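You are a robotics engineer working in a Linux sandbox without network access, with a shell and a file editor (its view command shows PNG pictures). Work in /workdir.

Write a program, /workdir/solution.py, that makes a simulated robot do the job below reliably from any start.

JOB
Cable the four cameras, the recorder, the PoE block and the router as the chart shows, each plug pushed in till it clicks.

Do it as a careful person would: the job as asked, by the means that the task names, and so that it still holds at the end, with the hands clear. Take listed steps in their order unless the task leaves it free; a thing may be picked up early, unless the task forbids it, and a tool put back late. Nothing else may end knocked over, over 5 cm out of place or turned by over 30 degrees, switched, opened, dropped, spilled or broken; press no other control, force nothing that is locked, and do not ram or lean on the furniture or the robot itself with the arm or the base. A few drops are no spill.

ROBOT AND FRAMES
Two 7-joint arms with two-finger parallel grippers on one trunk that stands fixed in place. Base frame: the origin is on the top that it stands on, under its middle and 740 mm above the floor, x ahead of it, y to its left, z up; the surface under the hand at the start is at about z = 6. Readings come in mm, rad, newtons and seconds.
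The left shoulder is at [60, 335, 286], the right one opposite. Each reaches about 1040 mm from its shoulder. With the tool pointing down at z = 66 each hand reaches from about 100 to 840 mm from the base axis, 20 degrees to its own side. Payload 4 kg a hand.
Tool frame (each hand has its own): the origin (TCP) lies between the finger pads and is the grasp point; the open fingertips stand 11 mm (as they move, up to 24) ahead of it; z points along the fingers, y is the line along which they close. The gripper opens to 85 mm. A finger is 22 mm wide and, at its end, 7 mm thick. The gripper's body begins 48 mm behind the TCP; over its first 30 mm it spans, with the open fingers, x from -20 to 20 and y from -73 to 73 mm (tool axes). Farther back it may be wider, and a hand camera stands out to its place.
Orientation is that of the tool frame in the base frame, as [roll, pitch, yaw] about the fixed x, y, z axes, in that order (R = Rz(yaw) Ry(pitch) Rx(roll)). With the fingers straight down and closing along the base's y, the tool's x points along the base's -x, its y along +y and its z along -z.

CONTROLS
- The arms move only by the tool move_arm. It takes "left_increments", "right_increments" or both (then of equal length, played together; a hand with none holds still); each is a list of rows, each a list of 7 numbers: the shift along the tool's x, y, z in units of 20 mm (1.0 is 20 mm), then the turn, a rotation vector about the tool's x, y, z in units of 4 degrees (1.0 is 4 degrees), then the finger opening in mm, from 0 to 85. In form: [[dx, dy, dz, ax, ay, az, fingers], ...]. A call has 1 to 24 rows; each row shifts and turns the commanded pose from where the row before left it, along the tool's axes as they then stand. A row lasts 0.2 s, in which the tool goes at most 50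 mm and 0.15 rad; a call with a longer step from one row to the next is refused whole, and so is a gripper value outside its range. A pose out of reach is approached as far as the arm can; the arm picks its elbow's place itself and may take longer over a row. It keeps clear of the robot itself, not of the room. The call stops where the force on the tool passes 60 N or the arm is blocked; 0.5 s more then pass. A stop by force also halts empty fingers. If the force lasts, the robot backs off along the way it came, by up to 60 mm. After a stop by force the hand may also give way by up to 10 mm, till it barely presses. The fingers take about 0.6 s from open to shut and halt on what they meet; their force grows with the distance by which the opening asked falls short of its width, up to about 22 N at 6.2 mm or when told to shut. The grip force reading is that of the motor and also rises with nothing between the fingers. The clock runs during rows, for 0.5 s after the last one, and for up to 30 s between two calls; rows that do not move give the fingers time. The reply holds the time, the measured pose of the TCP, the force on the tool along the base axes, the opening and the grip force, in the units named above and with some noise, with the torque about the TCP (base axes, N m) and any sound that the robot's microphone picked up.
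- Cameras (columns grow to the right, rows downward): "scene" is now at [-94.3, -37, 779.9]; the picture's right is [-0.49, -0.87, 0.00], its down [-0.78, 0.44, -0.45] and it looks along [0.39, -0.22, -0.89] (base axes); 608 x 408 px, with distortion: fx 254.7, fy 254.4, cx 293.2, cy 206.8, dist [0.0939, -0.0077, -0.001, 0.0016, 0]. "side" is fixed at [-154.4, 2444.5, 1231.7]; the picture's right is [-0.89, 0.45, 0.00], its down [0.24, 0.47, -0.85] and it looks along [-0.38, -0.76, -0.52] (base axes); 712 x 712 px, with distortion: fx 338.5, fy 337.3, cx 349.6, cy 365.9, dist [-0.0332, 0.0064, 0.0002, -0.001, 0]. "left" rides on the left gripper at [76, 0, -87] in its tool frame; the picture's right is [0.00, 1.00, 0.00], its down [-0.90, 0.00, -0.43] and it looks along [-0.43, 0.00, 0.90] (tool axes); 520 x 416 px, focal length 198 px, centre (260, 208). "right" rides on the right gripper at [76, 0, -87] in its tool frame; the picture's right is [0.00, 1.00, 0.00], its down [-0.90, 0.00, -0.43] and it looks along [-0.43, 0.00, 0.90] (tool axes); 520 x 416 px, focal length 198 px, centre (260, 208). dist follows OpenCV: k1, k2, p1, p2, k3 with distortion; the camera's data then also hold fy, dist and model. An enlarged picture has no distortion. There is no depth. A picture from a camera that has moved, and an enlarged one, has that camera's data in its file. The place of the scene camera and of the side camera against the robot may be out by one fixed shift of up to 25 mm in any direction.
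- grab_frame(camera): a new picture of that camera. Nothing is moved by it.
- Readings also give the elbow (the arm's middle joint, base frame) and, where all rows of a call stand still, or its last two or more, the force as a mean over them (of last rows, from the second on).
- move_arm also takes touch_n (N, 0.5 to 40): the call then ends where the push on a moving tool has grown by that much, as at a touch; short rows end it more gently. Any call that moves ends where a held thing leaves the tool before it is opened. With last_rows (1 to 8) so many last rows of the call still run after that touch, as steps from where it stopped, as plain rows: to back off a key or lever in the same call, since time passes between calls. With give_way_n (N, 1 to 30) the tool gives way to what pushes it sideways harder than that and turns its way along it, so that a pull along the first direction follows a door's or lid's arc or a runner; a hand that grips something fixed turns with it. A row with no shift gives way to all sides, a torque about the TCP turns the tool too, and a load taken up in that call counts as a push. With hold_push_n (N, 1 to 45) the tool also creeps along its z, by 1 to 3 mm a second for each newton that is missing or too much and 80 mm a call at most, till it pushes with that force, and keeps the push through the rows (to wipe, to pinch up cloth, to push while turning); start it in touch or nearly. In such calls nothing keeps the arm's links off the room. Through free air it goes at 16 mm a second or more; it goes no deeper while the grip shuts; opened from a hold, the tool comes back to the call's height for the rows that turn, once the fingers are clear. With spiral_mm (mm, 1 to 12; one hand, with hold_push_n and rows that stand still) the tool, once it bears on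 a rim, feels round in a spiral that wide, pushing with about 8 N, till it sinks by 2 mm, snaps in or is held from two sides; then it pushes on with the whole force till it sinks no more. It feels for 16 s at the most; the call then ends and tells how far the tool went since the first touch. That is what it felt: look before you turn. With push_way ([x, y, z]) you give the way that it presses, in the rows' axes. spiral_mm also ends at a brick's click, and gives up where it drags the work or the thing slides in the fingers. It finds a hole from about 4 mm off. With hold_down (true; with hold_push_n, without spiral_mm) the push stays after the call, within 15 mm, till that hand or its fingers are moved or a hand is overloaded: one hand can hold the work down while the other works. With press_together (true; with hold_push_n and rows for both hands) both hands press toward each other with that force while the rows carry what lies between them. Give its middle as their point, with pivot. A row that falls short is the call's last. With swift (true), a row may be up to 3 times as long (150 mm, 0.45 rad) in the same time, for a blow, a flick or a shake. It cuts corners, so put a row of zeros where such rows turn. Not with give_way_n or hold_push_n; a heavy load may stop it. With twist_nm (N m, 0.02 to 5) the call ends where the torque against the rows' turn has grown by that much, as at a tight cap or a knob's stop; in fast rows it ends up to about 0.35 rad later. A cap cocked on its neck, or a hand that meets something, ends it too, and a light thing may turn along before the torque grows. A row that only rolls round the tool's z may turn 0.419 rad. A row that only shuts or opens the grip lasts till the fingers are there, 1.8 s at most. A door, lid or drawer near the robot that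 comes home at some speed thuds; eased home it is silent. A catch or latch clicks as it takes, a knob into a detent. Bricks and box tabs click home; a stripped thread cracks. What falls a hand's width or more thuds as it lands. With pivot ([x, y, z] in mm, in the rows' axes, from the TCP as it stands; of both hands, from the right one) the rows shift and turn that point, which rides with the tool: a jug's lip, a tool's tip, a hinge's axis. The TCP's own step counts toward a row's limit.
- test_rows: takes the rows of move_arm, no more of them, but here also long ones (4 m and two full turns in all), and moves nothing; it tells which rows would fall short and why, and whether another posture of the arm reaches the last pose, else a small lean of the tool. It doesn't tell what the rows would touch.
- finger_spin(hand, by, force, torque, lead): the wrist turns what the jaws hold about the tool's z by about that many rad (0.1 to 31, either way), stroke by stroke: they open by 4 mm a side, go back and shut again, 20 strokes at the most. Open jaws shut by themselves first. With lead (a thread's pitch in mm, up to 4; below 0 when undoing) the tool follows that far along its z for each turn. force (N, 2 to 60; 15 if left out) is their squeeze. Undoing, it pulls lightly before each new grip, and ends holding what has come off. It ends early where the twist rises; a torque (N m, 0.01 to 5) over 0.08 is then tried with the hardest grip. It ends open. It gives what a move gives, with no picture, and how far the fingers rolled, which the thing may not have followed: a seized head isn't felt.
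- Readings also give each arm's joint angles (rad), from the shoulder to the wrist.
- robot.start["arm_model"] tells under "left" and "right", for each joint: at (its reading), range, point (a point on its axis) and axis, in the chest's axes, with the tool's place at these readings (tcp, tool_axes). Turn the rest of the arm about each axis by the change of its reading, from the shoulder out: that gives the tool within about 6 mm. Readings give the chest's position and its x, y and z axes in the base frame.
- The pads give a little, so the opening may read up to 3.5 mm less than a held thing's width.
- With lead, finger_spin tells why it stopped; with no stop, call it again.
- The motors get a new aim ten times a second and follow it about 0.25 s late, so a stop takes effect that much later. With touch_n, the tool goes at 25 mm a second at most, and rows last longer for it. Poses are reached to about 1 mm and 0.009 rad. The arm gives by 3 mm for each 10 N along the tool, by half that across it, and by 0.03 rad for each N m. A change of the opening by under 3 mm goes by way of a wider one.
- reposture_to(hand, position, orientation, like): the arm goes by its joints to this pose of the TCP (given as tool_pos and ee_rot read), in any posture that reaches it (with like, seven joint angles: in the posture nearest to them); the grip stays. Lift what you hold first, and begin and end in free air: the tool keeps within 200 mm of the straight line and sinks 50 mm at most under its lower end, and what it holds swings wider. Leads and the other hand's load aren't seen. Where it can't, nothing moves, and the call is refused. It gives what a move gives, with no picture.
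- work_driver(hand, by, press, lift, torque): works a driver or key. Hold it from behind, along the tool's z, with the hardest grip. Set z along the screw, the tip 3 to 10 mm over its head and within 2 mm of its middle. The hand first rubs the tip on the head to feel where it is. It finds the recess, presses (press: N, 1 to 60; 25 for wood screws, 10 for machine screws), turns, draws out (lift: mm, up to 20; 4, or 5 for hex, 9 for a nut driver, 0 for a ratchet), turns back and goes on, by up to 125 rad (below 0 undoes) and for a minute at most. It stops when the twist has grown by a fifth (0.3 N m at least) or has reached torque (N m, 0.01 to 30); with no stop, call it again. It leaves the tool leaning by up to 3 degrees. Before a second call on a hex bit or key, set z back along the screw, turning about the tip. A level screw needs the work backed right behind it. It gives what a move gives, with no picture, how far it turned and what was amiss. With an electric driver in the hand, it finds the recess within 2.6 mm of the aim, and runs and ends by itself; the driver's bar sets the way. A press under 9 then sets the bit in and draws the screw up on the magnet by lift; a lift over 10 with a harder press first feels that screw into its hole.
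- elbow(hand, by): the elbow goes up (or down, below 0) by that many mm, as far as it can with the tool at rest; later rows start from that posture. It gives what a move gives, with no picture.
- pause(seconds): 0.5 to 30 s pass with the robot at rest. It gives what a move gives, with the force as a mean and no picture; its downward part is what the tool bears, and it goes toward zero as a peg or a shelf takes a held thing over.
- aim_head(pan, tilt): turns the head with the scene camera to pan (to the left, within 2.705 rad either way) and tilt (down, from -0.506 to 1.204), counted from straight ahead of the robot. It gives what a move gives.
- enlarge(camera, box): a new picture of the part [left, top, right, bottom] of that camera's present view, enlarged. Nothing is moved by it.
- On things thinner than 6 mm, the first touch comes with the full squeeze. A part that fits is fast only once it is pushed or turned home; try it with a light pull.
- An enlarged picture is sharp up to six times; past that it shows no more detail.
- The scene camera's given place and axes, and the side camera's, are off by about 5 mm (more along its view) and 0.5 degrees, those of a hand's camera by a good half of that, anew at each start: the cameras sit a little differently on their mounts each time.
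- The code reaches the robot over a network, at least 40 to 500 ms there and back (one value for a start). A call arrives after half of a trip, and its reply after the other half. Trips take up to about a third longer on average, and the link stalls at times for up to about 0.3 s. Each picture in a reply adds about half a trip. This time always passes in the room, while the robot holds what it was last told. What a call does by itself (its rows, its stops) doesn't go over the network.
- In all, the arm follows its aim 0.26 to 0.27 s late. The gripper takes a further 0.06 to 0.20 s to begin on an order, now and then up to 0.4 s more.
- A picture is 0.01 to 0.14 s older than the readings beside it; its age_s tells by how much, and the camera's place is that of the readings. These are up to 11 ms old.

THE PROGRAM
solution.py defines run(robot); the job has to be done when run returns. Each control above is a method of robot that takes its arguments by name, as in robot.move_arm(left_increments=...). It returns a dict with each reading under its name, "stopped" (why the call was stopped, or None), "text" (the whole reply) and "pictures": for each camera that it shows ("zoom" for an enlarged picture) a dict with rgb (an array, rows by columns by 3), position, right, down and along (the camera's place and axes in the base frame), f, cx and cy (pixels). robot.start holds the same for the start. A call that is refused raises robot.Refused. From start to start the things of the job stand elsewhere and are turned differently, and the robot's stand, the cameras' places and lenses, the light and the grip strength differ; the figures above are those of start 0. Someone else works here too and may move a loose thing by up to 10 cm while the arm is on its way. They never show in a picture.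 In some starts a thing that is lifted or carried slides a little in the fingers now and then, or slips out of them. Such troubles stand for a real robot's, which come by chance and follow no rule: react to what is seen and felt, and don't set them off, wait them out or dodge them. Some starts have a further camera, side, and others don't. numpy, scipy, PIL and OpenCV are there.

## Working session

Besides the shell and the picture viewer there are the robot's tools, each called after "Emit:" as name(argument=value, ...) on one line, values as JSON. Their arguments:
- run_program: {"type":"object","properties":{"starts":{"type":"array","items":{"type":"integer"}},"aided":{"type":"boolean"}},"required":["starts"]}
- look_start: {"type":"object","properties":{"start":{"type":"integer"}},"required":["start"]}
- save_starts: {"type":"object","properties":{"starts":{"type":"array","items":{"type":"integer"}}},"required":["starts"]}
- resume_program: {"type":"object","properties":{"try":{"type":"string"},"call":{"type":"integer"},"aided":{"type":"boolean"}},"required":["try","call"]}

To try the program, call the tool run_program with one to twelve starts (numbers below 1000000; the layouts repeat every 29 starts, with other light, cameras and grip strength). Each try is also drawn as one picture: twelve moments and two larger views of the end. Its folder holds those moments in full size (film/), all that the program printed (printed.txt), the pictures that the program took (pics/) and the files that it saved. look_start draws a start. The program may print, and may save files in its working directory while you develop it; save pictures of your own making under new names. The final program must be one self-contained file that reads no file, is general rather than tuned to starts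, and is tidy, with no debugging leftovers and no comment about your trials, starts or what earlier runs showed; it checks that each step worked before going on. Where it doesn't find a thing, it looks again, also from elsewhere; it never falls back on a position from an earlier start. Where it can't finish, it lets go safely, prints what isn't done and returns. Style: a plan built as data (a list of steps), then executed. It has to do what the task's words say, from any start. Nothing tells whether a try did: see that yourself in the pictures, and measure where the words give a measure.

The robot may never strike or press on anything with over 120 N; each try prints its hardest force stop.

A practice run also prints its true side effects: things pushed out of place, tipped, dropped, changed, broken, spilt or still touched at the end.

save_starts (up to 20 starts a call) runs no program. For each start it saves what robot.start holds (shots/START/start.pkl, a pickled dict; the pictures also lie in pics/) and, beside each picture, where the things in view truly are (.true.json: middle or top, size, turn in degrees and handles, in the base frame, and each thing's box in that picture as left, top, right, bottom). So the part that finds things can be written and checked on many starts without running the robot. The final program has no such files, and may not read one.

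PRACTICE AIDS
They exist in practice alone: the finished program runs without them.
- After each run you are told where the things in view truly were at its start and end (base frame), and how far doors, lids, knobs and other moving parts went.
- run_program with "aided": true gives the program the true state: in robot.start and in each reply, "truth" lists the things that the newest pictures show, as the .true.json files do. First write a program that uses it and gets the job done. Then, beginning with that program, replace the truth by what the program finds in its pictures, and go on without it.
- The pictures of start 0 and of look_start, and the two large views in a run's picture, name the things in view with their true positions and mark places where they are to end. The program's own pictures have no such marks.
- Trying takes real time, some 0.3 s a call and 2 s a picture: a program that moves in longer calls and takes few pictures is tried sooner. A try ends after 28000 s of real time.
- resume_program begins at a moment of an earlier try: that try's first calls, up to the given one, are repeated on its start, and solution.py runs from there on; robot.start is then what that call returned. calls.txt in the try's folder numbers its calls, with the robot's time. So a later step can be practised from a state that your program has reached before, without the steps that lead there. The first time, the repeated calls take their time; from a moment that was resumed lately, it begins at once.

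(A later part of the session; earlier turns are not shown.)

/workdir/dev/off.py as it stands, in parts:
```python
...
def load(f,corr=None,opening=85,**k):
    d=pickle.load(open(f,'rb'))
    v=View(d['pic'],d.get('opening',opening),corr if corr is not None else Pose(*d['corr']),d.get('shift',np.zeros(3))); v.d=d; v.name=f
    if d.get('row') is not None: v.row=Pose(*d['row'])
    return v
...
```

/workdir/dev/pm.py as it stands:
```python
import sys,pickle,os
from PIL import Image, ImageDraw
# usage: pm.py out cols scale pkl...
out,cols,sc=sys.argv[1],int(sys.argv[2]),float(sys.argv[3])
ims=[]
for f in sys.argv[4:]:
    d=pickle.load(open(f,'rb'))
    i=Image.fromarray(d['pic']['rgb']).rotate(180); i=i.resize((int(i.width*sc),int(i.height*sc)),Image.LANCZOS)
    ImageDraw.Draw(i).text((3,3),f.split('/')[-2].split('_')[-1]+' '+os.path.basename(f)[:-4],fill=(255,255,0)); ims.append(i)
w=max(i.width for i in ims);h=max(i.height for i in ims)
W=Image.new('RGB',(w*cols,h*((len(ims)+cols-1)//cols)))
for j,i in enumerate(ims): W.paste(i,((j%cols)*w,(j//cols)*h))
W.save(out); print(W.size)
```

```bash
cd /workdir; sed -n 1,380p src/g_job.py
```

```text
# ---------------------------------------------------------------- the robot at its bench

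# The chart: each lead's colour and its two ports, the left one first.
CHART = {'white': ('camera A', 'recorder PoE 1'),
         'orange': ('camera C', 'recorder PoE 3'),
         'red': ('camera B', 'recorder PoE 2'),
         'black': ('recorder LAN', 'router 1'),
         'pink': ('PoE block 1', 'camera D'),
         'purple': ('router 2', 'PoE block uplink')}

SURVEY_X = -130                             # how far before the row the leads lie as a rule
TILES = [(SURVEY_X, y) for y in (-430, -160, 110)]   # three views along the row show the whole bench
STANDBY = Pose.at((-150, -30, 75), dip=20)  # where a plug waits while its socket is being taken hold of


def socket_place(name, y):
    """Where a socket lies at that y along the row, as far forward as its cable reaches."""
    return np.array([FEET - np.sqrt(CABLE ** 2 - (y - SOCKETS[name]) ** 2), y, SOCKET_AXIS])


def place_of(port):
    return socket_place(port, (87 + SOCKETS[port]) / 2) if port in SOCKETS else np.array(PORTS[port], float)


class Cell:
    """The robot, what it last reported, and which ports have their plugs."""

    def __init__(self, robot):
        self.robot, self.reply, self.row, self.clicks, self.seated = robot, robot.start, None, 0, set()
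        LOG[:] = [self]  #dev
        self.left, self.right = Arm(self, 'left'), Arm(self, 'right')
        self.left.other, self.right.other = self.right, self.left
        self.sockets = {name: Socket(self, name) for name in SOCKETS}

    def call(self, control, **arguments):
        if self.reply['time'] > CAP: note('CAP'); raise SystemExit  #dev
        try:
            reply = getattr(self.robot, control)(**arguments)
        except self.robot.Refused as refusal:
            note('   refused', str(refusal)[:200])  #dev
            raise Trouble(f'the robot refused {control}') from refusal
        self.n = getattr(self, "n", 0) + 1  #dev
        if control != 'enlarge':
            self.reply = reply
        if reply.get('heard') not in (None, 'snap'): note('   HEARD', reply.get('heard'))  #dev
        self.clicks += 'snap' in str(reply.get('heard'))
        return reply

    def port(self, name):
        return self.row * Pose(place_of(name))

    def arms_for(self, y):
        """Both arms, the one that suits that y better first."""
        return sorted((self.left, self.right), key=lambda arm: arm.side * (100 - y) + 100 * arm.parked)

    def learn(self):
        """Finds the row of devices, and learns how each hand's camera sits."""
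        arms = self.left, self.right
        for heading in (0, 25, -25):
            if all(arm.row is None for arm in arms):
                self.row = find_row([arm.look(arm.pose([0, 0, 200]), 2000) for arm in arms])
            note('row', self.row)  #dev
            try:
                for arm in arms:
                    if arm.row is None:
                        arm.other.park()
                        arm.learn_camera()
                return
            except Trouble as trouble:
                note('TROUBLE', trouble)  #dev
                for arm in arms:
                    arm.travel(arm.pose.at_height(350), hand_at((450, 200 * arm.side - 50, 350), heading))
        raise Trouble('the recorder was not found')

    def survey(self, spot):
        """Looks down on the bench about that spot before the row."""
        middle = self.row([*np.clip(spot, (-220, -480), (SURVEY_X, 200)), 0])
        arm = self.arms_for(middle[1])[0]
        arm.other.park()
        arm.travel(arm.pose.at_height(max(arm.pose.p[2], 150)), hand_at(middle + (45, 0, 290)), opening=85)
        view = arm.look(middle, 500)
        keep(view, 'survey')  #dev
        return Scene(view, self.row, middle[:2] - (190, 250), middle[:2] + (190, 250), 1.0)

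    def free(self, arm):
        """Puts down what a hand holds, a plug well before the ports, and lifts the hand clear."""
        with suppress(Trouble):
            if arm.load is not None:
                ahead = self.row.inverse()(arm.pose(arm.load.p))[0] + 60
                if arm.reading('opening') < 17 and ahead > 1:
                    arm.nudge(arm.pose.moved(x=-ahead), force=6)
                put_down(arm, 5.5)
        with suppress(Trouble):
            if arm.load is not None or arm.pose.p[2] < 70:
                arm.grip(min(85, max(arm.opening, arm.reading('opening') + 9)))
                arm.load = None
            if arm.pose.p[2] < 140:
                rise(arm)

    def attempt(self, action, *arguments):
        """Tells whether the action worked; if it didn't, the hands let go safely."""
        try:
            action(*arguments)
            return True
        except Trouble as trouble:
            note('TROUBLE', trouble)  #dev
        except Exception: import traceback; note('TROUBLE CRASH', traceback.format_exc()[-600:])  #dev
        self.free(self.right)
        self.free(self.left)
        for arm in (self.left, self.right, self.left):
            if gap_between(self.left.body(), self.right.body()) < 30:
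                with suppress(Trouble):
                    arm.park()
        return False


# ---------------------------------------------------------------- the two kinds of port

def plug_in(cell, arm, colour, name):
    """Pushes the held plug into a device's port."""
    def sight():
        port = arm.row * Pose(PORTS[name])
        arm.move(tip_to(arm, Port(port), -10))
        seen, score = OPENING.fit([see_held(arm, colour)], port, (0, 2.5, 2.5, 0, 0, 0), (1.0, 0.6))
        note('opening', port.inverse() * seen, score)  #dev
        return Port(seen if score > 0.4 else port)

    push_in(arm, sight)
    cell.seated.add(name)
    let_go(arm)


class Socket:
    """A bullet camera's loose socket, which the left hand handles."""

    def __init__(self, cell, name):
        self.cell, self.name, self.holder = cell, name, cell.left
        self.caught = False   # whether a cable is known to hold it back

    def find(self):
        """A view of the socket, its pose, and the other socket's if that shows."""
        arm, row = self.holder, self.cell.row
        for x, y, heading in ((95, 90, 0), (60, 130, -25), (60, 60, 25)):
            arm.travel(arm.pose.at_height(max(arm.pose.p[2], 190)), hand_at(row([x, y, 190]), heading), opening=85)
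            view = arm.look(row([80, 90, 20]), 300)
            keep(view, 'sockets')  #dev
            sockets = find_sockets(view, row)
            if self.name in sockets:
                return view, sockets.pop(self.name), next(iter(sockets.values()), None)
        raise Trouble(f'the socket of {self.name} was not found')

    def place(self, y):
        return self.cell.row * Pose(socket_place(self.name, y))

    def route(self, socket, lean):
        """The hand's way to the socket, and with that to where it is held."""
        hand, place = socket * socket_hold(lean), self.place(87)
        return [hand.ahead(z=-140), hand.ahead(z=-50), hand, hand.moved(z=30), place.moved(z=30) * socket_hold(lean),
                place * socket_hold(lean), place * socket_hold(HOLDER_LEAN + 6)]

    def lean_for(self, socket):
        """A lean at which the hand has room to take the socket, or None."""
        to_row = self.cell.row.inverse()
        if room_at(to_row(socket([(x, y, 15) for x in (3, 25) for y in (-27, 27)]))).min() < 1:
            return None
        leans = (20, 28, 10) if to_row(socket.p)[0] > 125 else (10, 0, 20)
        return next((lean for lean in leans if self.holder.can(self.route(socket, lean))), None)

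    def slide(self, socket):
        """Slides the socket, under the shut fingers' tips, forward and away from the devices beside it."""
        arm, (x, y, _) = self.holder, self.cell.row.inverse()(socket.p)
        lean = 25 * (x > 100)
        top = tips_at(socket(LABEL + 2 * X) + lean / 3 * X, lean, 0)
        way = self.cell.row.R @ np.clip((max(10, min(x - 15, 70)) - x, 87 + np.clip(87 - y, -12, 12) - y, 0), -45, 45)
        arm.travel(top.ahead(z=-110), top.ahead(z=-40), then=[top, top.moved(*way)], opening=0)
        arm.nudge(top.moved(z=12), force=4)
        arm.nudge(top.moved(z=-4), force=3, mm=2.5)
        note('SLIDE', x, y, way, arm.pose.p - top.p)  #dev
        arm.move(arm.aim.moved(*way), mm=3, hold_push_n=4, push_way=(-top.R[2]).tolist())
        note('slid', arm.pose.p - top.p, arm.reading('contact_force'))  #dev
        arm.nudge(arm.pose.ahead(z=-40), force=8)

    def make_room(self):
        """Finds the socket, sliding it till the hand can take it; gives what find does, and the hand's lean."""
        for _ in range(4):
            view, socket, other = self.find()
            lean = self.lean_for(socket)
            if lean is not None:
                return view, socket, other, lean
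            self.slide(socket)
        raise Trouble(f'the hand has no room at the socket of {self.name}')

    def grip(self, socket, other, lean, rolled):
        """A grip from above or, where the other socket lies close by, by sliding in between the two."""
        def crowding(x, opening):
            if other is None:
                return 0
            body = np.abs(socket.inverse()(other(grid((0, 30), (-10, 11)))) - (14 + x) * X)
            return ((body[:, 0] < 13) & (body[:, 1] < opening / 2 + 11)).sum() / 8

        hold, wide = socket_hold(lean), 35 if rolled else 28
        entries = [Entry(crowding(0, wide), wide)]
        for x, opening in ((26, 22), (38, 14), (-27, 14)):
            way = [hold.moved(x), hold.moved(x / 2)]
            if (room_at(self.cell.row.inverse()((socket * way[0])(HAND_BALLS[:, :3]))) - HAND_BALLS[:, 3]).min() > -3:
                entries.append(Entry(2 + (x < 0) + crowding(x, opening), opening, way))
        return Grip(hold, 23 if rolled else 21, 3, sorted(entries, key=lambda entry: entry.cost)[:3])

    def take(self, view, socket, other, lean, shut):
        """Grips the socket after a closer look; gives its pose."""
        arm, route = self.holder, self.route(socket, lean)
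        arm.travel(route[0], then=route[1:], opening=34)
        if not arm.nudge(route[1], force=5):
            raise Trouble(f'the way to the socket of {self.name} is blocked')
        views = [view, arm.look(socket(LABEL), 90)]
        keep(views[1], 'socket')  #dev
        socket, score = SOCKET.fit(views, socket, (6, 4, 8, 40, 15, 10), (1.5, 0.8), 480)
        note('socket near', self.cell.row.inverse() * socket, score, 'lean', lean)  #dev
        if score < 0.4:
            raise Trouble(f'the socket of {self.name} is no longer where it was seen')
        rolled = abs(socket.angles[2]) > 12   # a twisted cable may stand it on an edge
        socket = socket.level().at_height(socket.p[2] if socket.p[2] > SOCKET_AXIS + 2 + 5 * rolled else SOCKET_AXIS)
        take(arm, socket, self.grip(socket, other, lean, rolled), shut)
        arm.load = Pose(arm.load.p * (1, 0, 1), socket_hold(lean).R.T)
        return socket

    def draw_to(self, goal, force):
        """Draws the held socket to the goal, giving its cable slack where that catches; tells whether it got there."""
        for _ in range(3):
            if self.holder.nudge(goal * self.holder.load.inverse(), force=force):
                return True
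            self.holder.nudge(self.holder.pose.moved(x=20), force=10)
        return False

    def untangle(self):
        """Works the socket off any cables that lie across its opening."""
        view, socket, other, lean = self.make_room()
        if self.caught or other is not None and np.linalg.norm(other(45 * X) - socket.p) < 25:
            self.caught, y = True, 87 + 0.65 * (SOCKETS[self.name] - 87)
            socket = self.take(view, socket, other, lean, shut=0)
            carry(self.holder, [socket.moved(z=10)])
            up = self.draw_to(self.cell.row * Pose.at((82, y, 88), dip=20), force=17)
            keep(self.holder.look(self.holder.pose.p, 200), 'raised')  #dev
            self.caught = not self.draw_to(self.place(y).at_height(30), force=17)
            note('PULLED', up, not self.caught)  #dev
            keep(self.holder.look(self.holder.pose.p, 200), 'parted')  #dev
            put_down(self.holder, SOCKET_AXIS)
            let_go(self.holder)

    def set_down(self, scene, colour, other):
        """Lays the held socket flat on the bench, clear of the other one and of the leads."""
        def crowding(y):
            place = self.place(y)
            cost = scene.covered(place, (-45, 30), (-17, 18), but=colour) / 10 + abs(y - place_of(self.name)[1]) / 10
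            if other is not None:
                taken = other(grid((-45 if self.cell.seated & SOCKETS.keys() else 0, 50), (0, 1)))
                cost += 2 * max(0, 34 - cdist(place(grid((-20, 30), (0, 1))), taken).min())
            return cost + max(0, abs(y - 87) - 18) / 3

        arm, choices = self.holder, list(range(57, 118, 6))
        while choices:
            y = min(choices, key=crowding)
            choices = [later for later in choices if abs(later - y) > 15]
            if not self.draw_to(self.place(y).moved(z=30), force=7):
                self.caught = True
                raise Trouble(f'the cable of {self.name} is caught')
            height = put_down(arm, SOCKET_AXIS)
            note('landed', self.cell.row.inverse() * arm.pose * arm.load, arm.reading('contact_force'))  #dev
            if height < SOCKET_AXIS + 3:
                arm.nudge(arm.aim.moved(y=np.clip(y, 69, 105) - y), force=6, mm=5)
                arm.move(arm.aim.moved(x=5 * (arm.reading('contact_force')[0] > 2.2)), mm=5)
                return
            arm.nudge(arm.aim.moved(z=25), force=8)
        raise Trouble(f'the socket of {self.name} found no flat place')

    def hold(self, scene, colour):
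        """Holds the socket on the bench, facing forward, with the hand leaning out of the plug's way."""
        arm = self.holder
        view, socket, other, lean = self.make_room()
        socket = self.take(view, socket, other, lean, shut=17.5)   # loosely, so that it can swivel in the fingers
        carry(arm, [socket.moved(z=35)])
        self.set_down(scene, colour, other)
        socket = arm.aim * arm.load
        leans = np.linspace(lean_of(arm.load), HOLDER_LEAN, 7)[1:]
        if not arm.nudge(*(socket * socket_hold(lean) for lean in leans), force=12, mm=12):
            raise Trouble(f'the hand could not lean over the socket of {self.name}')
        self.flatten()
        note('pressed', socket.inverse() * arm.pose * socket_hold(HOLDER_LEAN).inverse(), arm.reading('contact_force'))  #dev
        arm.load = arm.pose.inverse() * socket.at_height(SOCKET_AXIS)
        arm.grip(0)
        self.see()

    def flatten(self):
        """Presses the socket, which has tipped with the hand, flat on the bench."""
        for _ in range(7):
            self.holder.move(self.holder.aim.moved(z=-1.5), mm=1, rest=3)
            note('   press', self.holder.pose.p[2], self.holder.reading('contact_force'))  #dev
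            if self.holder.reading('contact_force')[2] > 9:
                break
        self.holder.move(self.holder.aim.moved(z=1.5), mm=1, rest=3)

    def see(self):
        """Measures how the socket lies in the holder's fingers; gives the view."""
        holder = self.holder
        expected = (holder.pose * holder.load).level().at_height(SOCKET_AXIS)
        view = holder.look(expected([-5, 0, 5]), 85)
        keep(view, 'holder', load=(holder.load.p, holder.load.R))  #dev
        socket, score = SOCKET.fit([view], expected, (9, 2, 0, 0, 0, 4), (1.5, 0.7))
        socket, share = SOCKET.refine([view], socket, socket, (3, 3, 0.01, 0.01, 0.01, 2))
        front = (socket.inverse() * holder.pose)([11, 0, fingertips(21)])[0]
        note('socket held', expected.inverse() * socket, score, share, 'front', front)  #dev
        if score < 0.4 or front < -2.5 or not 18.5 < holder.reading('opening') < 23.5:
            raise Trouble(f'the socket of {self.name} does not sit well in the fingers')
        holder.load = holder.pose.inverse() * socket
        return view

    def sight(self, arm, colour):
        """The socket's port by the plug hand's readings: the holder sees how far it is, the plug hand how high."""
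        holder = self.holder
        arm.move(tip_to(arm, Port(holder.pose * holder.load), -9))
        behind, above = see_held(arm, colour), self.see()
        plug, latch = arm.pose * arm.load, with_latch(Pattern(), 1.0)
        seen, score = latch.fit([above], plug, (6, 4, 0, 0, 0, 0), (1.2, 0.6))
        seen, share = latch.refine([above], seen, seen, (3, 3, 0.01, 0.01, 0.01, 0.5))
        note('plug from holder', plug.inverse() * seen, score, share)  #dev
        port = (holder.pose * holder.load).moved(*(plug(TIP * X) - seen(TIP * X)) * (score > 0.3))
        seen, score = NOTCH.fit([behind], port.moved(z=2), (0, 2, 5, 0, 0, 0), (0.8, 0.5))
        note('notch', port.inverse() * seen, score)  #dev
        return Port(seen if score > 0.45 else port, holder)

    def join(self, arm, colour, scene):
        """Pushes the plug that the arm holds into the socket, and lays the two where the other socket has room."""
        for tries_left in (3, 2, 1, 0):
            try:
                if self.caught:
                    self.untangle()
                self.hold(scene, colour)
                break
            except Trouble as trouble:
                note('TROUBLE', trouble)  #dev
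                if not tries_left:
                    raise
                self.cell.free(self.holder)
        socket = self.holder.pose * self.holder.load
        carry(arm, [socket.ahead(-TIP - 45, 0, 30), socket.ahead(-TIP - 10)])
        push_in(arm, lambda: self.sight(arm, colour))
        self.cell.seated.add(self.name)
        let_go(self.holder)
        self.holder.move(self.holder.aim.moved(z=100))
        self.holder.park()
        if not SOCKETS.keys() <= self.cell.seated:
            y = self.cell.row.inverse()(socket.p)[1]
            arm.nudge(arm.aim.moved(z=12), arm.aim.moved(x=4, y=(52 if y < 90 else 125) - y, z=12), force=7)
            put_down(arm, SOCKET_AXIS)
        let_go(arm)


# ---------------------------------------------------------------- a lead on its way

HANG = 320   # a lead that is held this high by one plug hangs clear of the bench
PORT_LEANS, RELAY_LEANS = (0, -10, 12), (0, -12, 15, -25, 28, -38)
PLUG_LINE = np.outer([-30, -18, -5, 8], X)

Trip = namedtuple('Trip', 'arm lean lookout way')
Pick = namedtuple('Pick', 'cost plug port kind trip')   # with no trip to its port, the plug is only laid elsewhere


def side_of(colour, port):
    """On which side of the plug for that port the other one lies: 1 for its left."""
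    return -1 if port == CHART[colour][0] else 1


def rest_of(colour, port):
    """Where, in the row's frame, the other plug comes to rest while only that port has its plug."""
    side = side_of(colour, port)
    return Pose.at(place_of(port) + (-52, 123 * side, 0), 20 * side).at_height(5)
```

```bash
cd /workdir; sed -n 381,760p src/g_job.py; cat src/y_dev.py
```

```text
def lifted(start, goal):
    """A plug's way when its whole lead goes along, which keeps its shape if it goes straight up and straight down."""
    turned = Pose(start.p, goal.R).moved(x=min(0, goal.p[0] - start.p[0]))
    return [pose.level().at_height(HANG) for pose in (start, turned, goal)] + [goal]


def toppled(start, goal, side):
    """The same for a lead that is held by its cable: that stands on its edge, and is led over to lie on that side."""
    return [*lifted(start, goal.ahead(y=95 * side).at_height(135)), goal.ahead(y=35 * side).at_height(80), goal]


def swung(start, goal, swing):
    """A plug's way low over the bench, turning by swing, and down to the goal."""
    return [Pose.at(start.p + (goal.p - start.p) * u, start.heading + swing * u, goal.angles[1] * u).at_height(70)
            for u in np.linspace(0, 1, 2 + int(abs(swing) / 60))] + [goal]


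def lookouts(plug, lean):
    """The hand's poses for a look down on a plug, the better one first."""
    return [hand_at(plug.level()([55, 0, 0]), plug.heading, min(lean, 0)).at_height(128), poised(plug, lean).at_height(128)]


def poised(plug, lean):
    """The hand's pose before it comes down on a plug, from which it sees that from behind."""
    return (plug.level() * plug_hold(lean)).moved(z=45)


class Lead:
    def __init__(self, cell, colour):
        self.cell, self.colour, self.ports = cell, colour, CHART[colour]
        self.home = np.array([SURVEY_X, np.mean([place_of(port)[1] for port in self.ports])])
        self.last_seen = self.home   # the middle of the view that shows its loose plugs best
        self.tried = []

    @property
    def open_ports(self):
        return [port for port in self.ports if port not in self.cell.seated]

    @property
    def anchor(self):
        """The port that one end is in already, if any."""
        return next((self.cell.port(port) for port in self.ports if port in self.cell.seated), None)

    def other_port(self, port):
        return self.ports[port == self.ports[0]]

    def is_due(self, port):
        """A loose socket gets its plug last, for it couldn't hold the lead in place."""
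        return port not in SOCKETS or self.anchor is not None

    # ------------------------------------------------------------ finding it

    def is_anchored_at(self, point):
        ports = [self.cell.port(port) for port in self.ports if port in self.cell.seated - SOCKETS.keys()]
        return any((np.abs(port.inverse()(point)[:2]) < (45, 9)).all() for port in ports)

    def loose_plugs(self, scene):
        """(score, pose) for the plugs that still lack their ports."""
        return [(score, plug) for score, plug in scene.plugs(self.colour)
                if score > 0.5 or not self.is_anchored_at(plug(BOOT * X))][:len(self.open_ports)]

    def note_place(self, points):
        self.last_seen = np.minimum(self.cell.row.inverse()(points).mean(0)[:2] - (50, 0), (SURVEY_X, FAR))

    def look_for(self):
        """The scene about the lead's ports, the scene that shows the lead best, and its loose plugs in that."""
        def is_near(a, b, mm):
            return np.linalg.norm((a - b) * (1.5, 1)) < mm

        tiles = sorted(np.array(TILES), key=lambda spot: abs(spot[1] - self.last_seen[1]))
        spots, visited, sights = [self.home, self.last_seen, *tiles], [], []
        while spots and len(sights) < 6:
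            spot = spots.pop(0)
            if any(is_near(spot, other, 90) for other in visited):
                continue
            scene = self.cell.survey(spot)
            plugs, points = self.loose_plugs(scene), scene.plan.points[scene.lead(self.colour)]
            note('plugs', self.colour, [(round(float(score), 2), self.cell.row.inverse() * plug) for score, plug in plugs])  #dev
            plain = [plug.p for score, plug in plugs if score > PLAIN]
            visited.append(spot)
            sights.append(((len(points) > 600, len(plain), len(points)), scene, plugs))
            if len(points) > 600:
                self.note_place(plain or points + 50 * X)
                if plain and is_near(self.last_seen, spot, 160 if len(plain) == len(self.open_ports) else 90):
                    break
                spots = [self.last_seen, *([] if plain else spots)]
        return sights[0][1], *max(sights, key=lambda sight: sight[0])[1:]

    def port_for(self, scene, plug, others):
        """The port for a plug, by the leg of the lead's U that it ends, and whether that is plain to see."""
        if self.anchor is not None:
            return self.open_ports[0], True
        offset = (plug.inverse()(others[0].p)[1] - others[0].inverse()(plug.p)[1]) / 4 if others else scene.offset(self.colour, plug)
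        return self.ports[int(offset > 0)], abs(offset) > 15

    # ------------------------------------------------------------ choosing what to do

    def swing(self, plug, port):
        """How far the plug is to turn on its way, so that the lead ends without a loop."""
        heading = wrapped(plug.heading - self.cell.row.heading)
        if self.anchor is None:
            return -heading
        bent = 90 if plug.p[1] > self.anchor.p[1] else 270
        return (0 if port == self.ports[0] else 360) - (bent + wrapped(heading - bent))

    def trip(self, plug, way, arms, leans):
        """How the plug can be picked up and taken along the way, or None."""
        hands = sorted(itertools.product(arms, leans), key=lambda hand: 20 * arms.index(hand[0]) + abs(hand[1]))
        for rank, (arm, lean) in itertools.product((0, 1), hands):
            lookout = lookouts(plug, lean)[rank]
            if arm.can([lookout, poised(plug, lean), *(pose * plug_hold(lean) for pose in (lying(plug), *way))]):
                return Trip(arm, lean, lookout, way)
        return None

    def trip_to(self, plug, port):
        """How the plug can be taken from the bench to a stop before its port, and then into that; or None."""
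        inside = self.cell.port(port).ahead(SEATED - TIP)
        stop = self.cell.row * STANDBY if port in SOCKETS else inside.ahead(-SEATED - 10)
        if self.anchor is None:
            way = [*lifted(plug, stop.ahead(-10).at_height(45)), stop, inside]
        else:
            way = [*swung(plug, stop, self.swing(plug, port)), inside]
        if port in SOCKETS:
            return self.trip(plug, way, [self.cell.right], [JOIN_LEAN])
        return self.trip(plug, way, self.cell.arms_for((plug.p[1] + inside.p[1]) / 2), PORT_LEANS)

    def picks(self, home, scene, plugs):
        """The ways to get hold of the lead, each with a cost."""
        room = home.room(but=self.colour)
        for score, plug in plugs:
            port, sure = self.port_for(scene, plug, [other for plain, other in plugs if other is not plug and plain > PLAIN])
            trip = self.trip_to(plug, port) if sure and self.is_due(port) else None
            cost = 3 * (score < PLAIN) + min(6, boot_grip(scene, plug, self.colour, trip.lean if trip else 0).entries[0].cost)
            if trip is None:
                cost += 6
            elif self.anchor is None:
                rest = self.cell.row * rest_of(self.colour, port)
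                cost += abs(trip.lean) / 20 + min(4, max(0, 28 - home.plan.value(room, rest(PLUG_LINE)).min()) / 5)
            yield Pick(cost, plug, port, 'boot', trip)
            yield Pick(11 + 3 * (score < PLAIN), plug, port, 'cable', None)
        for end in scene.cable_ends(self.colour):
            if self.anchor is None or np.linalg.norm(end.p - self.anchor.p) > 50:
                yield Pick(16, end, self.port_for(scene, end, [])[0], 'end', None)

    def choose(self, picks):
        """The cheapest pick, shunning what was tried in vain."""
        def cost(pick):
            return pick.cost + 4 * sum(np.linalg.norm(pick.plug.p - old.plug.p) < 15 and pick.kind == old.kind for old in self.tried)

        pick = min(picks, key=cost, default=None)
        if pick is None:
            raise Trouble(f'the {self.colour} lead was not found')
        note('pick', cost(pick), pick.port, self.cell.row.inverse() * pick.plug, pick.kind, pick.trip and (pick.trip.arm.name, pick.trip.lean))  #dev
        self.tried.append(pick)
        return pick

    # ------------------------------------------------------------ doing it

    def look_down(self, plug, trip):
        """The scene close around a plug."""
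        arm = trip.arm
        arm.other.park()
        arm.travel(arm.pose.at_height(max(arm.pose.p[2], 150)), trip.lookout.at_height(150), trip.lookout, opening=28,
                   then=[poised(plug, trip.lean), *(pose * plug_hold(trip.lean) for pose in (lying(plug), *trip.way))])
        middle = plug([-20, 0, 0])
        view = arm.look(middle, 210)
        keep(view, 'above_' + self.colour, guess=(plug.p, plug.R))  #dev
        return Scene(view, self.cell.row, middle[:2] - 85, middle[:2] + 85, 0.5)

    def inspect(self, scene, plug, trip):
        """Looks at a plug from behind as well; gives its pose, and whether its latch is up."""
        near = [pose for _, pose in scene.plugs(self.colour) if np.linalg.norm(pose.p - plug.p) < 25
                and abs(wrapped(pose.heading - plug.heading)) < 30]
        if not near:
            raise Trouble(f'the {self.colour} plug is no longer where it was seen')
        trip.arm.move(poised(near[0], trip.lean), rest=1)
        views = [scene.view, trip.arm.look(near[0].p, 90)]
        keep(views[1], 'behind_' + self.colour, guess=(near[0].p, near[0].R))  #dev
        pattern = plug_pattern(self.colour, 1.2)
        plug, score = pattern.fit(views, near[0].moved(z=3), (5, 4, 6, 15, 15, 8), (1.5, 0.7))
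        plug, share = pattern.refine(views, plug, plug, (5, 5, 5, 10, 10, 10))
        latch = with_latch(Pattern(), 1.2).scores(views, plug, np.zeros((1, 6)), 0.7)[0]
        note('inspect', self.colour, self.cell.row.inverse() * plug, score, share, latch)  #dev
        return (plug, True) if latch > 0.27 else (near[0], False)

    def advance(self):
        """Takes a loose plug into its port, or else lays it so that this can be done."""
        note('ADVANCE', self.colour, self.open_ports, 'call', getattr(self.cell, 'n', 0))  #dev
        home, wide, plugs = self.look_for()
        _, plug, port, kind, direct = self.choose(self.picks(home, wide, plugs))
        trip = direct or self.trip(plug, [], self.cell.arms_for(plug.p[1]), RELAY_LEANS)
        if trip is None:
            raise Trouble(f'no hand reaches the {self.colour} plug')
        scene, upside_down = self.look_down(plug, trip), kind == 'end'
        if kind == 'boot':
            plug, latch_up = self.inspect(scene, plug, trip)
            if not latch_up:
                kind, upside_down = 'cable', scene.covered(plug, (3, 23), (-5, 6), but=self.colour) < 25
        if kind == 'boot' and direct:
            self.connect(trip, scene, plug, port, home)
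        else:
            port = self.other_port(port) if upside_down and self.anchor is None else port
            grip_on = boot_grip if kind == 'boot' else cable_grip
            self.relay(wide, scene, plug, port, (grip_on(scene, plug, self.colour, lean) for lean in RELAY_LEANS))

    def connect(self, trip, scene, plug, port, home):
        """Picks a plug up and pushes it into its port."""
        arm = trip.arm
        pick_up(arm, scene, plug, self.colour, boot_grip(scene, plug, self.colour, trip.lean))
        see_held(arm, self.colour)
        if port in SOCKETS and lean_of(arm.load) < JOIN_LEAN - 6:
            raise Trouble(f'the {self.colour} plug has turned in the fingers')
        carry(arm, trip.way[:-1], then=trip.way[-1:])
        self.last_seen = self.home
        if port in SOCKETS:
            self.cell.sockets[port].join(arm, self.colour, home)
        else:
            plug_in(self.cell, arm, self.colour, port)
        note('SEATED', self.colour, port)  #dev

    def relay(self, wide, scene, plug, port, grips):
        """Lays a plug at a clear place, as the one for that port."""
        start = lying(plug)
        hands = ((arm, grip) for grip in grips if grip for arm in self.cell.arms_for(start.p[1]))
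        hands = list(itertools.islice(((arm, grip) for arm, grip in hands if arm.can([start * grip.hold])), 4))
        for spot, (arm, grip) in itertools.product(self.clear_spots(wide, plug, port), hands):
            over = spot.moved(z=20)
            if self.anchor is not None:
                way = swung(start, over, wrapped(spot.heading - start.heading))
            else:
                way = lifted(start, over) if grip.width > 10 else toppled(start, over, side_of(self.colour, port))
            route = [pose * grip.hold for pose in (start.moved(z=45), start, *way, spot)]
            if arm.can(route):
                break
        else:
            raise Trouble(f'the {self.colour} plug cannot be laid elsewhere')
        note('RELAY', arm.name, grip.width, lean_of(grip.hold.inverse()), 'to', self.cell.row.inverse() * spot, port)  #dev
        arm.other.park()
        arm.travel(arm.pose.at_height(max(arm.pose.p[2], 110)), route[0].at_height(110), route[0], then=route[1:])
        pick_up(arm, scene, plug, self.colour, grip)
        self.note_place([spot.p])
        carry(arm, way, then=[spot])
        put_down(arm, 5.5)
        let_go(arm)

    def clear_spots(self, scene, plug, port):
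        """Poses at which the plug would lie free, the best for its way to the port first."""
        room, goal = scene.room(but=self.colour), self.cell.port(port).ahead(-75)
        if self.anchor is not None:
            rest = self.cell.row * rest_of(self.colour, self.other_port(port))
            spots = [rest.ahead(x, y) for x in (0, -30, -60) for y in (0, -20, 20)]
            return sorted(spots, key=lambda spot: -min(28, scene.plan.value(room, spot(PLUG_LINE)).min()))
        points = scene.plan.points[::12, ::12].reshape(-1, 3)
        points = points[np.abs(self.cell.row.inverse()(points)[:, 0] + 105) < 60]
        lines = np.vstack([PLUG_LINE, PLUG_LINE + (-13, 110 * side_of(self.colour, port), 0)])
        spots, chosen = [], []
        for part in (1, 0.7, 0.4):
            facing = Pose.at((0, 0, 0), plug.heading + np.clip(self.swing(plug, port) * part, -130, 130))
            clear = scene.plan.value(room, points[:, None] + facing(lines)).min(1)
            worth = np.minimum(clear, 28) - np.linalg.norm(points - goal.p, axis=1) / 12 + 4 * part
            spots += [(value, facing.moved(*point)) for value, point in zip(worth, points)]
        for _, spot in sorted(spots, key=lambda entry: -entry[0]):
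            if len(chosen) < 24 and all(np.linalg.norm(spot.p - other.p) + abs(wrapped(spot.heading - other.heading)) > 45
                                        for other in chosen):
                chosen.append(spot)
        return chosen


# ---------------------------------------------------------------- the plan

Step = namedtuple('Step', 'action arguments')

# A loose lead in the row's frame: its left and right boot (None if hidden), its points, and how much of others lies on it.
Lie = namedtuple('Lie', 'boots points under')


def loop_of(colour):
    """Roughly where a lead lies once both its plugs are in."""
    left, right = (place_of(port)[1] for port in CHART[colour])
    around = np.linspace(0, np.pi, 60)
    depth = np.sqrt(180 ** 2 - (0.6 * (left - right)) ** 2)
    return np.column_stack([-depth * np.sqrt(np.abs(np.sin(around))), right + (left - right) * np.cos(around / 2) ** 2])


def hindrance(lies, colour, earlier):
    """How hard a lead is to deal with when the earlier ones are plugged in and the rest still lie loose."""
    def crowding(point, things, reach):
        return 1 if point is None else np.clip((reach - cdist([point], np.vstack([[(FAR, FAR)], *things])).min()) / 16, 0, 1)

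    later = set(CHART) - earlier - {colour}
    cost = 100 * (colour == 'red' and 'orange' in later)   # camera C's socket may lie on camera B's cable
    if colour not in lies:
        return cost + len(later)
    loops, loose = [loop_of(other) for other in earlier], [lies[other].points for other in later if other in lies]
    boots = [5 * crowding(boot, loops + loose, 26) for boot in lies[colour].boots]
    rests = [rest_of(colour, port)(-10 * X)[:2] for port in CHART[colour]]
    rests = [6 * crowding(rest, loops, 34) + 3 * crowding(rest, loose, 26) for rest in rests]
    cost += min(sum(lies[colour].under[other] for other in later) / 8, 5)
    if CHART[colour][0] not in SOCKETS:
        return cost + min(np.add(boots, rests))
    before_sockets = any(((points[:, 0] > -55) & (np.abs(points[:, 1] - 86) < 35)).any() for points in loose)
    return cost + min(boots[0] + 4, boots[1]) + rests[1] + 4 * before_sockets + 1.5 * ('white' in later)


class Job:
    def __init__(self, robot):
        self.cell = Cell(robot)
        self.leads = {colour: Lead(self.cell, colour) for colour in CHART}

    def see_leads(self):
        """How each lead lies, from the view that shows it best."""
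        lies, ranks, to_row = {}, {}, self.cell.row.inverse()
        for spot in TILES:
            scene = self.cell.survey(spot)
            for colour, lead in self.leads.items():
                plugs = [plug for score, plug in scene.plugs(colour)[:2] if score > PLAIN]
                boots = {lead.port_for(scene, plug, [other for other in plugs if other is not plug])[0]: to_row(plug(BOOT * X))[:2]
                         for plug in plugs}
                rank = len(boots), -sum(abs(y - spot[1]) for _, y in boots.values())
                if rank > ranks.get(colour, (0, 0)):
                    ranks[colour] = rank
                    lead.note_place([plug.p for plug in plugs])
                    lies[colour] = Lie([boots.get(port) for port in lead.ports],
                                       to_row(scene.plan.points[scene.lead(colour)])[::7, :2], scene.lying_on(colour))
        return lies

    def make_plan(self):
        """The steps: the leads in the order that hinders least, a look over the work, and what is left."""
        lies = self.see_leads()
        costs = {(colour, earlier): hindrance(lies, colour, earlier) for colour in CHART for count in range(len(CHART))
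                 for earlier in map(frozenset, itertools.combinations(set(CHART) - {colour}, count))}
        order = min(itertools.permutations(CHART),
                    key=lambda order: sum(costs[colour, frozenset(order[:i])] for i, colour in enumerate(order)))
        note('PLAN', [(colour, round(float(costs[colour, frozenset(order[:i])]), 1)) for i, colour in enumerate(order)])  #dev
        connecting = [Step(self.connect, (colour,)) for colour in order]
        checking = [Step(self.cell.attempt, (self.check, spot)) for spot in TILES]
        return [Step(self.untangle, ('camera C',)), *connecting * 3, *checking, *connecting * 3]

    def untangle(self, name):
        socket = self.cell.sockets[name]
        for _ in range(5):
            if self.cell.attempt(self.cell.right.park) and self.cell.attempt(socket.untangle) and not socket.caught:
                return

    def connect(self, colour):
        """Works on a lead till it is in, or has failed twice."""
        lead, failures = self.leads[colour], 0
        for _ in range(5):
            if lead.open_ports and failures < 2:
                failures += not self.cell.attempt(lead.advance)

    def check(self, spot):
        """Takes back each port about that spot which is empty while a plug of its lead lies loose."""
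        scene = self.cell.survey(spot)
        for colour, ports in CHART.items():
            empty = {port for port in ports if port in PORTS and scene.is_empty(self.cell.port(port), colour)}
            if empty & self.cell.seated: note('EMPTY', colour, empty)  #dev
            if empty & self.cell.seated and any(score > 0.5 for score, _ in scene.plugs(colour)):
                self.cell.seated -= empty


CAP = 1900  #dev
def run(robot):
    job = Job(robot)
    try:
        job.cell.learn()
        for step in job.make_plan():
            step.action(*step.arguments)
    except Trouble as trouble:
        print(trouble)
    for arm in (job.cell.left, job.cell.right):
        job.cell.free(arm)
        with suppress(Trouble):
            arm.park()
    missing = [f'{colour} to {port}' for colour, lead in job.leads.items() for port in lead.open_ports]
    note('END', missing)  #dev
    print('not done: ' + ', '.join(missing) if missing else 'all plugs are in')

class Cell:
    def __init__(self, robot):
        self.robot, self.reply, self.row = robot, robot.start, None
        LOG[:]=[self]
        self.left, self.right = Arm(self,'left'), Arm(self,'right')
        self.left.other, self.right.other = self.right, self.left
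    def call(self, control, **a):
        reply = getattr(self.robot, control)(**a)
        if control!='enlarge': self.reply = reply
        return reply
```

```bash
cd /workdir; cat dev/t_lay.py; ls v | head -50; python3 - <<'E'
import pickle
s=pickle.load(open('shots/0/start.pkl','rb'))
print(s['arm_model']['right']['range'])
E
cat dev/sm.sh dev/pp.sh dev/lg.sh; ls runs/028_start14 | head; head -5 runs/028_start14/calls.txt
```

```text
exec(open('/workdir/dev/off.py').read())
sys.path.insert(0,'/workdir/dev'); from lay import things,COL
try: rows=pickle.load(open('/workdir/dev/rows.pkl','rb'))
except Exception:
    rows=[]
    for i in range(29):
        s=pickle.load(open(f'/workdir/shots/{i}/start.pkl','rb'))
        rows.append(find_row([View(s['pictures'][h],85) for h in('left','right')]).p)
    pickle.dump(rows,open('/workdir/dev/rows.pkl','wb'))
S=0.38
def px(p): return (int((340-p[1])*S),int((20-p[0])*S))
ims=[]
ends=dict(white=(204,0,135),red=(100,-32,165),orange=(60,-64,165),black=(-160,-232,175),purple=(-264,-366,170),pink=(-404,-530,165))
for s in range(29):
    T=things(s); r=np.round(rows[s]); im=np.full((int(400*S),int(990*S),3),150,np.uint8)
    for c,(l,rr,d) in ends.items():
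        a=np.linspace(0,np.pi,40); P=np.column_stack([-d*np.sqrt(np.abs(np.sin(a))),rr+(l-rr)*np.cos(a/2)**2])
        cv2.polylines(im,[np.array([px(p) for p in P])],False,(120,120,120),1)
    for c in COL:
        pl=[T.get(f'{w} {c} patch plug') for w in('first','second')]
        if None in pl:
            t=T.get(f'{c} patch lead')
            if t: cv2.polylines(im,[np.array([px(np.array(p)-r) for p in t['corners']])],True,COL[c],1)
            continue
        a,b=[np.array(p['centre'])-r for p in pl]; h=np.radians(pl[0]['yaw']+90); d=np.array([np.cos(h),np.sin(h),0])
        u=np.linspace(0,np.pi,12); m=(a+b)/2-d*128
        P=[a]+[m+(a-b)/2*np.cos(t)-d*46*np.sin(t) for t in u]+[b]
        cv2.polylines(im,[np.array([px(p) for p in P])],False,COL[c],1,cv2.LINE_AA)
        for p in (a,b): cv2.line(im,px(p-d*12),px(p+d*20),COL[c],4)
    for y in (335,-335): cv2.circle(im,px((60-r[0],y-r[1])),int(48*S),(60,60,60),1)
    cv2.circle(im,px((-r[0],-r[1])),int(45*S),(60,60,60),1)
    cv2.putText(im,f'{s} {r[0]:.0f},{r[1]:.0f}',(2,12),0,0.4,(255,255,0)); im[-1]=0; im[:,-1]=0; ims.append(im)
sheet(ims,4)
a.png
b.png
c008.pkl
hands0.png
hands1.png
r0.txt
r1.txt
scenes0.png
scenes1.png
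scenes2.png
[[-3.05433, 3.05433], [-2.19911, 2.19911], [-3.05433, 3.05433], [0.03491, 2.53073], [-3.05433, 3.05433], [-2.04204, 2.04204], [-3.05433, 3.05433]]
#!/bin/bash
# summary of a run: sm.sh 024 [starts]
r=$1; shift; ss="$@"; [ -z "$ss" ] && ss=$(ls -d runs/${r}_start* | sed 's/.*start//' | sort -n)
for s in $ss; do echo "== $s"; grep -E 'PLAN|SEATED|TROUBLE|RELAY|UNTANGLE|HEARD|EMPTY|END|refused|its limit|holds|CAP' runs/${r}_start$s/log.txt | sed -E "s/^ *([0-9]+)\.[0-9] +/\1 /; s/SEATED ([a-z]+) .*/+\1/; s/TROUBLE/!/; s/the //g; s/[\(\)',]//g" | cut -c1-110 | tr '\n' ';'; echo; done
#!/bin/bash
# pp.sh run cols scale start:num ...
r=$1;c=$2;s=$3;shift 3; f=""
for a in "$@"; do f="$f $(ls runs/${r}_start${a%%:*}/$(printf %03d ${a##*:})_*.pkl)"; done
python3 dev/pm.py v/a.png $c $s $f
#!/bin/bash
# usage: lg.sh run from to [extra exclude]
awk -v a=$2 -v b=$3 '$1>=a && $1<=b' runs/$1/log.txt | grep -v "travel\|marks\|calibration\|stopped\|letter\|costs\|PLAN\|harder\|opening${4:+\\|$4}" | sed 's/np.float64//g; s/ -0.0 0.0>/>/g; s/ 5.1 |/ |/g' | cut -c1-140
001_left_cal.pkl
002_left_cal.pkl
003_left_cal.pkl
004_left_cal.pkl
005_left_cal.pkl
006_right_cal.pkl
007_right_cal.pkl
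008_right_cal.pkl
009_right_cal.pkl
010_right_cal.pkl
1 0.3 s enlarge
2 0.9 s enlarge
3 6.7 s move_arm
4 10.4 s reposture_to
5 12.0 s move_arm
```

```bash
cd /workdir; dev/pp.sh 028 4 0.62 14:11 14:12 14:13 14:72 14:73 14:74 14:75 14:76 14:77 14:78 14:79 14:80; grep -n -A40 '#72 ' runs/028_start14/log.txt | grep -v travel | cut -c1-200 | head -50
```

```text
(1288, 771)
362: 929.6 #72 survey
363- 929.6 plugs red [(0.4, <-163.0 -225.9 5.1 | 54.6 -0.0 0.0>)]
364- 929.6 pick 6.0 camera B <-163.0 -225.9 5.1 | 54.6 -0.0 0.0> boot None
366- 933.1    reposture right [-1.19, -0.43, -1.42, 1.9, -0.44, 1.34, -2.3] False 22.27
367- 947.2 #73 above_red
368- 950.4 #74 behind_red
369- 950.4 inspect red <-163.3 -226.0 7.9 | 56.4 -1.6 7.9> 0.31 0.17 0.14
370- 950.4 RELAY left 5 0.0 to <-61.4 -85.4 5.1 | 0.0 -0.0 0.0> camera B
373- 956.2 TROUBLE the left arm has no room for its way
374- 956.2 ADVANCE red ['camera B', 'recorder PoE 2'] call 367
376- 958.0    reposture right [0.56, 0.6, -0.8, 1.27, -2.72, -1.44, -1.32] False 8.05
377- 971.7 #75 survey
378- 971.7 plugs red []
380- 977.0    steered right [0.34, 0.63, -1.15, 1.4, -2.57, -1.47, -1.47] [0.0, -0.0, 0.01, -0.0, -0.01, 0.0, 0.01]
381- 980.6 #76 survey
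382- 980.6 plugs red [(0.38, <-162.9 -224.3 5.1 | 59.1 -0.0 0.0>)]
384- 984.3 #77 survey
385- 984.3 plugs red [(0.41, <-163.6 -226.4 5.1 | 54.9 -0.0 0.0>)]
386- 984.3 pick 10.0 camera B <-163.6 -226.4 5.1 | 54.9 -0.0 0.0> boot None
388- 990.5    steered right [-0.29, 0.62, -1.5, 2.02, -2.45, -1.17, -0.91] [-0.0, -0.0, -0.0, 0.0, -0.0, -0.0, -0.0]
389- 993.3    steered right [-0.25, 0.65, -1.45, 2.12, -2.38, -1.07, -0.75] [-0.0, 0.01, -0.02, 0.01, 0.01, -0.01, -0.02]
390- 995.9    steered right [-0.22, 0.67, -1.42, 2.17, -2.34, -1.02, -0.69] [0.0, 0.0, -0.0, 0.0, 0.0, -0.0, -0.01]
391- 997.4 #78 above_red
392-1000.3 #79 behind_red
393-1000.3 inspect red <-161.4 -219.5 14.9 | 59.4 12.7 1.4> 0.45 0.38 0.14
394-1000.3 RELAY left 5 0.0 to <-128.0 -146.0 5.1 | -0.0 -0.0 0.0> camera B
396-1005.5    steered right [-0.11, 0.51, -1.07, 2.41, -2.33, -0.64, -0.63] [0.01, -0.01, 0.02, 0.0, -0.02, 0.01, 0.02]
397-1008.5    steered right [-0.62, 0.38, -1.5, 2.26, -2.65, -0.91, -0.35] [-0.0, -0.0, -0.0, 0.0, -0.0, 0.0, -0.0]
398-1011.7    steered right [-1.16, 0.34, -1.78, 2.03, -2.78, -1.21, -0.28] [0.02, 0.02, -0.01, 0.0, 0.02, -0.01, -0.04]
400-1025.6    steered left [0.62, 0.03, -0.0, 2.02, -0.0, 1.1, 1.21] [-0.27, 0.01, -0.28, -0.01, 0.01, -0.0, -0.01]
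401-1029.0 entry 0 16 0
402-1035.8 take left 4.2 [0.39, 0.19, -0.15] [0.1, -0.7, 0.1]
```

View /workdir/v/a.png

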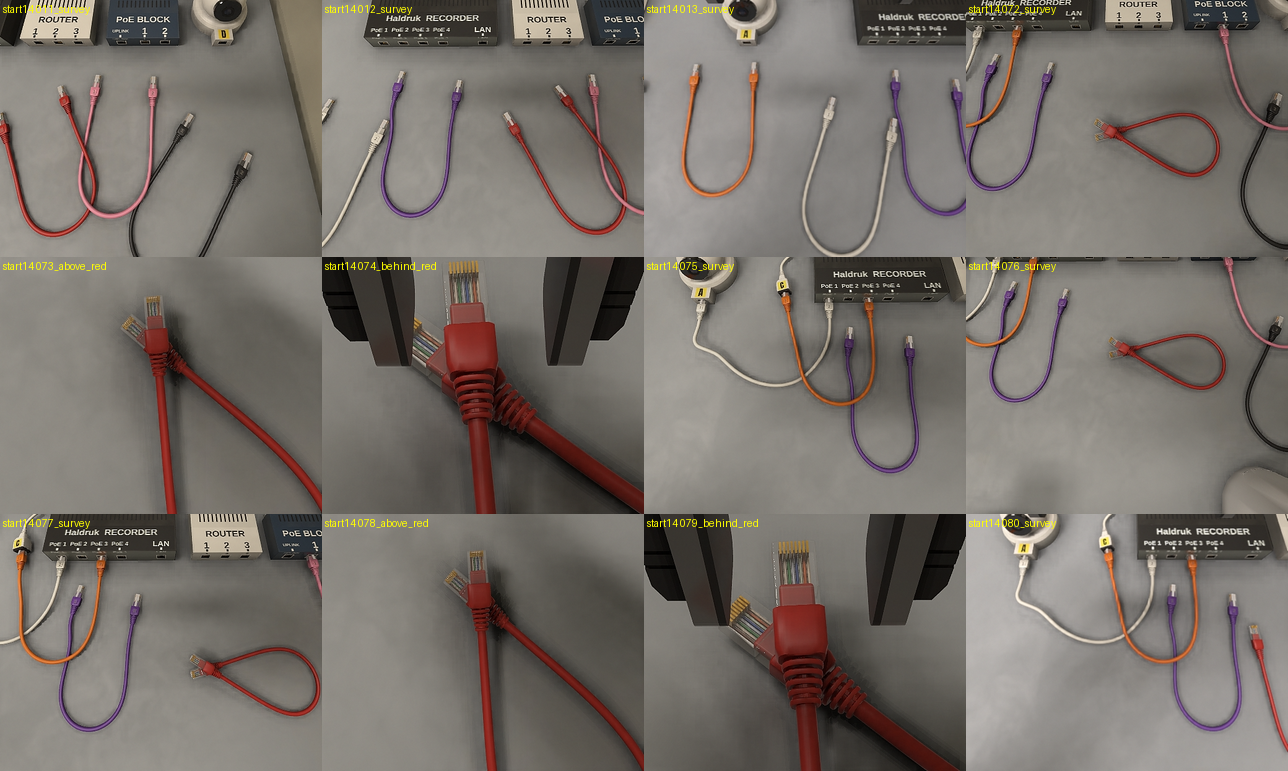

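```bash
cd /workdir; dev/pp.sh 028 4 0.62 14:81 14:82 14:83 14:84 14:85 14:86 14:87 14:88 14:89 14:90 14:91 14:92; awk '$1>=1035 && $1<=1420' runs/028_start14/log.txt | grep -v 'travel\|steered\|reposture\|entry\|stopped' | cut -c1-160 | head -50
```

```text
(1288, 771)
1035.8 take left 4.2 [0.39, 0.19, -0.15] [0.1, -0.7, 0.1]
1079.5 ADVANCE red ['camera B', 'recorder PoE 2'] call 416
1082.7 #80 survey
1082.7 plugs red [(0.46, <-128.3 -143.3 5.1 | 9.3 -0.0 0.0>)]
1102.9 #81 survey
1102.9 plugs red [(0.52, <-129.4 -145.0 5.1 | 3.2 -0.0 0.0>), (0.47, <-120.7 -237.9 5.1 | 6.0 -0.0 0.0>)]
1102.9 pick 0.35 recorder PoE 2 <-120.7 -237.9 5.1 | 6.0 -0.0 0.0> boot ('right', 0)
1108.5 #82 above_red
1111.6 #83 behind_red
1111.6 inspect red <-120.9 -238.3 5.0 | 3.7 13.2 10.8> 0.52 0.37 0.09
1111.6 RELAY right 5 0.0 to <-164.3 -69.3 5.1 | -0.0 -0.0 0.0> recorder PoE 2
1122.3 take right 4.3 [-0.03, 1.3, 1.85] [0.4, -0.1, 0.2]
1174.4 ADVANCE red ['camera B', 'recorder PoE 2'] call 445
1177.2 #84 survey
1177.2 plugs red [(0.6, <-165.4 30.1 5.1 | 4.0 -0.0 0.0>), (0.53, <-164.3 -66.2 5.1 | 6.2 -0.0 0.0>)]
1177.2 pick 0.44 recorder PoE 2 <-164.3 -66.2 5.1 | 6.2 -0.0 0.0> boot ('right', 0)
1184.8 #85 above_red
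1188.1 #86 behind_red
1188.1 inspect red <-163.8 -66.4 6.8 | 3.1 4.1 -0.8> 0.52 0.47 0.12
1188.1 RELAY right 5 0.0 to <-164.0 64.6 5.1 | -0.0 -0.0 0.0> recorder PoE 2
1199.3 take right 4.1 [1.23, -1.54, 0.65] [-0.4, -0.9, -0.2]
1251.1 ADVANCE red ['camera B', 'recorder PoE 2'] call 466
1253.7 #87 survey
1253.7 plugs red [(0.58, <-166.2 64.4 5.1 | 3.0 -0.0 0.0>), (0.53, <-165.1 154.3 5.1 | 0.3 -0.0 0.0>)]
1253.7 pick 0.38 recorder PoE 2 <-166.2 64.4 5.1 | 3.0 -0.0 0.0> boot ('right', 0)
1259.9 #88 above_red
1263.0 #89 behind_red
1263.0 inspect red <-164.6 65.4 6.7 | 4.3 -17.7 0.9> 0.53 0.45 0.19
1263.0 RELAY right 5 0.0 to <-163.9 -79.4 5.1 | -0.0 -0.0 0.0> recorder PoE 2
1274.1 take right 4.1 [0.87, 1.38, 0.45] [0.9, -0.4, -0.1]
1315.7 ADVANCE purple ['router 2', 'PoE block uplink'] call 485
1325.6 #90 survey
1325.6 plugs purple [(0.65, <-89.2 -120.7 5.1 | -9.4 -0.0 0.0>)]
1329.6 #91 survey
1329.6 plugs purple [(0.74, <-89.7 -119.9 5.1 | -8.6 -0.0 0.0>), (0.71, <-75.3 -31.2 5.1 | -9.7 -0.0 0.0>)]
1329.6 pick 0.0 PoE block uplink <-89.7 -119.9 5.1 | -8.6 -0.0 0.0> boot ('right', 0)
1334.1 #92 above_purple
1337.1 #93 behind_purple
1337.1 inspect purple <-88.9 -119.7 4.3 | -8.5 1.2 -0.0> 0.74 0.67 0.7
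1345.2 take right 13.5 [0.49, 1.22, 1.22] [0.3, 0.3, -0.9]
1348.2 #94 held_purple
1348.2 held purple <-0.6 0.3 -0.5 | 0.6 1.3 0.1> 0.66 0.9 front 3.44
1393.4 #95 held_purple
1393.4 held purple <0.1 -0.3 0.2 | 0.0 -0.1 0.0> 0.74 0.92 front 3.33
1393.4 opening <0.0 -0.1 0.5 | 0.0 -0.0 0.0> 0.78
1397.8 poke [0.0, 0.0] [-0.02, -0.08, -0.68] [1.5, -0.6, -3.3] 0
1400.7 poke [0.0, 0.4] [0.08, -0.35, 0.22] [-0.5, 0.8, 0.3] 0
1403.5 poke [0.4, 0.6] [-0.04, 0.12, 0.54] [-1.1, 0.0, -0.6] 0
1406.6 poke [0.6, -0.4] [0.14, 1.19, -0.84] [-0.9, -0.9, 0.0] 0
1409.4 poke [0.0, 1.4] [0.11, -0.71, 2.25] [-0.9, -0.1, 0.0] 0
```

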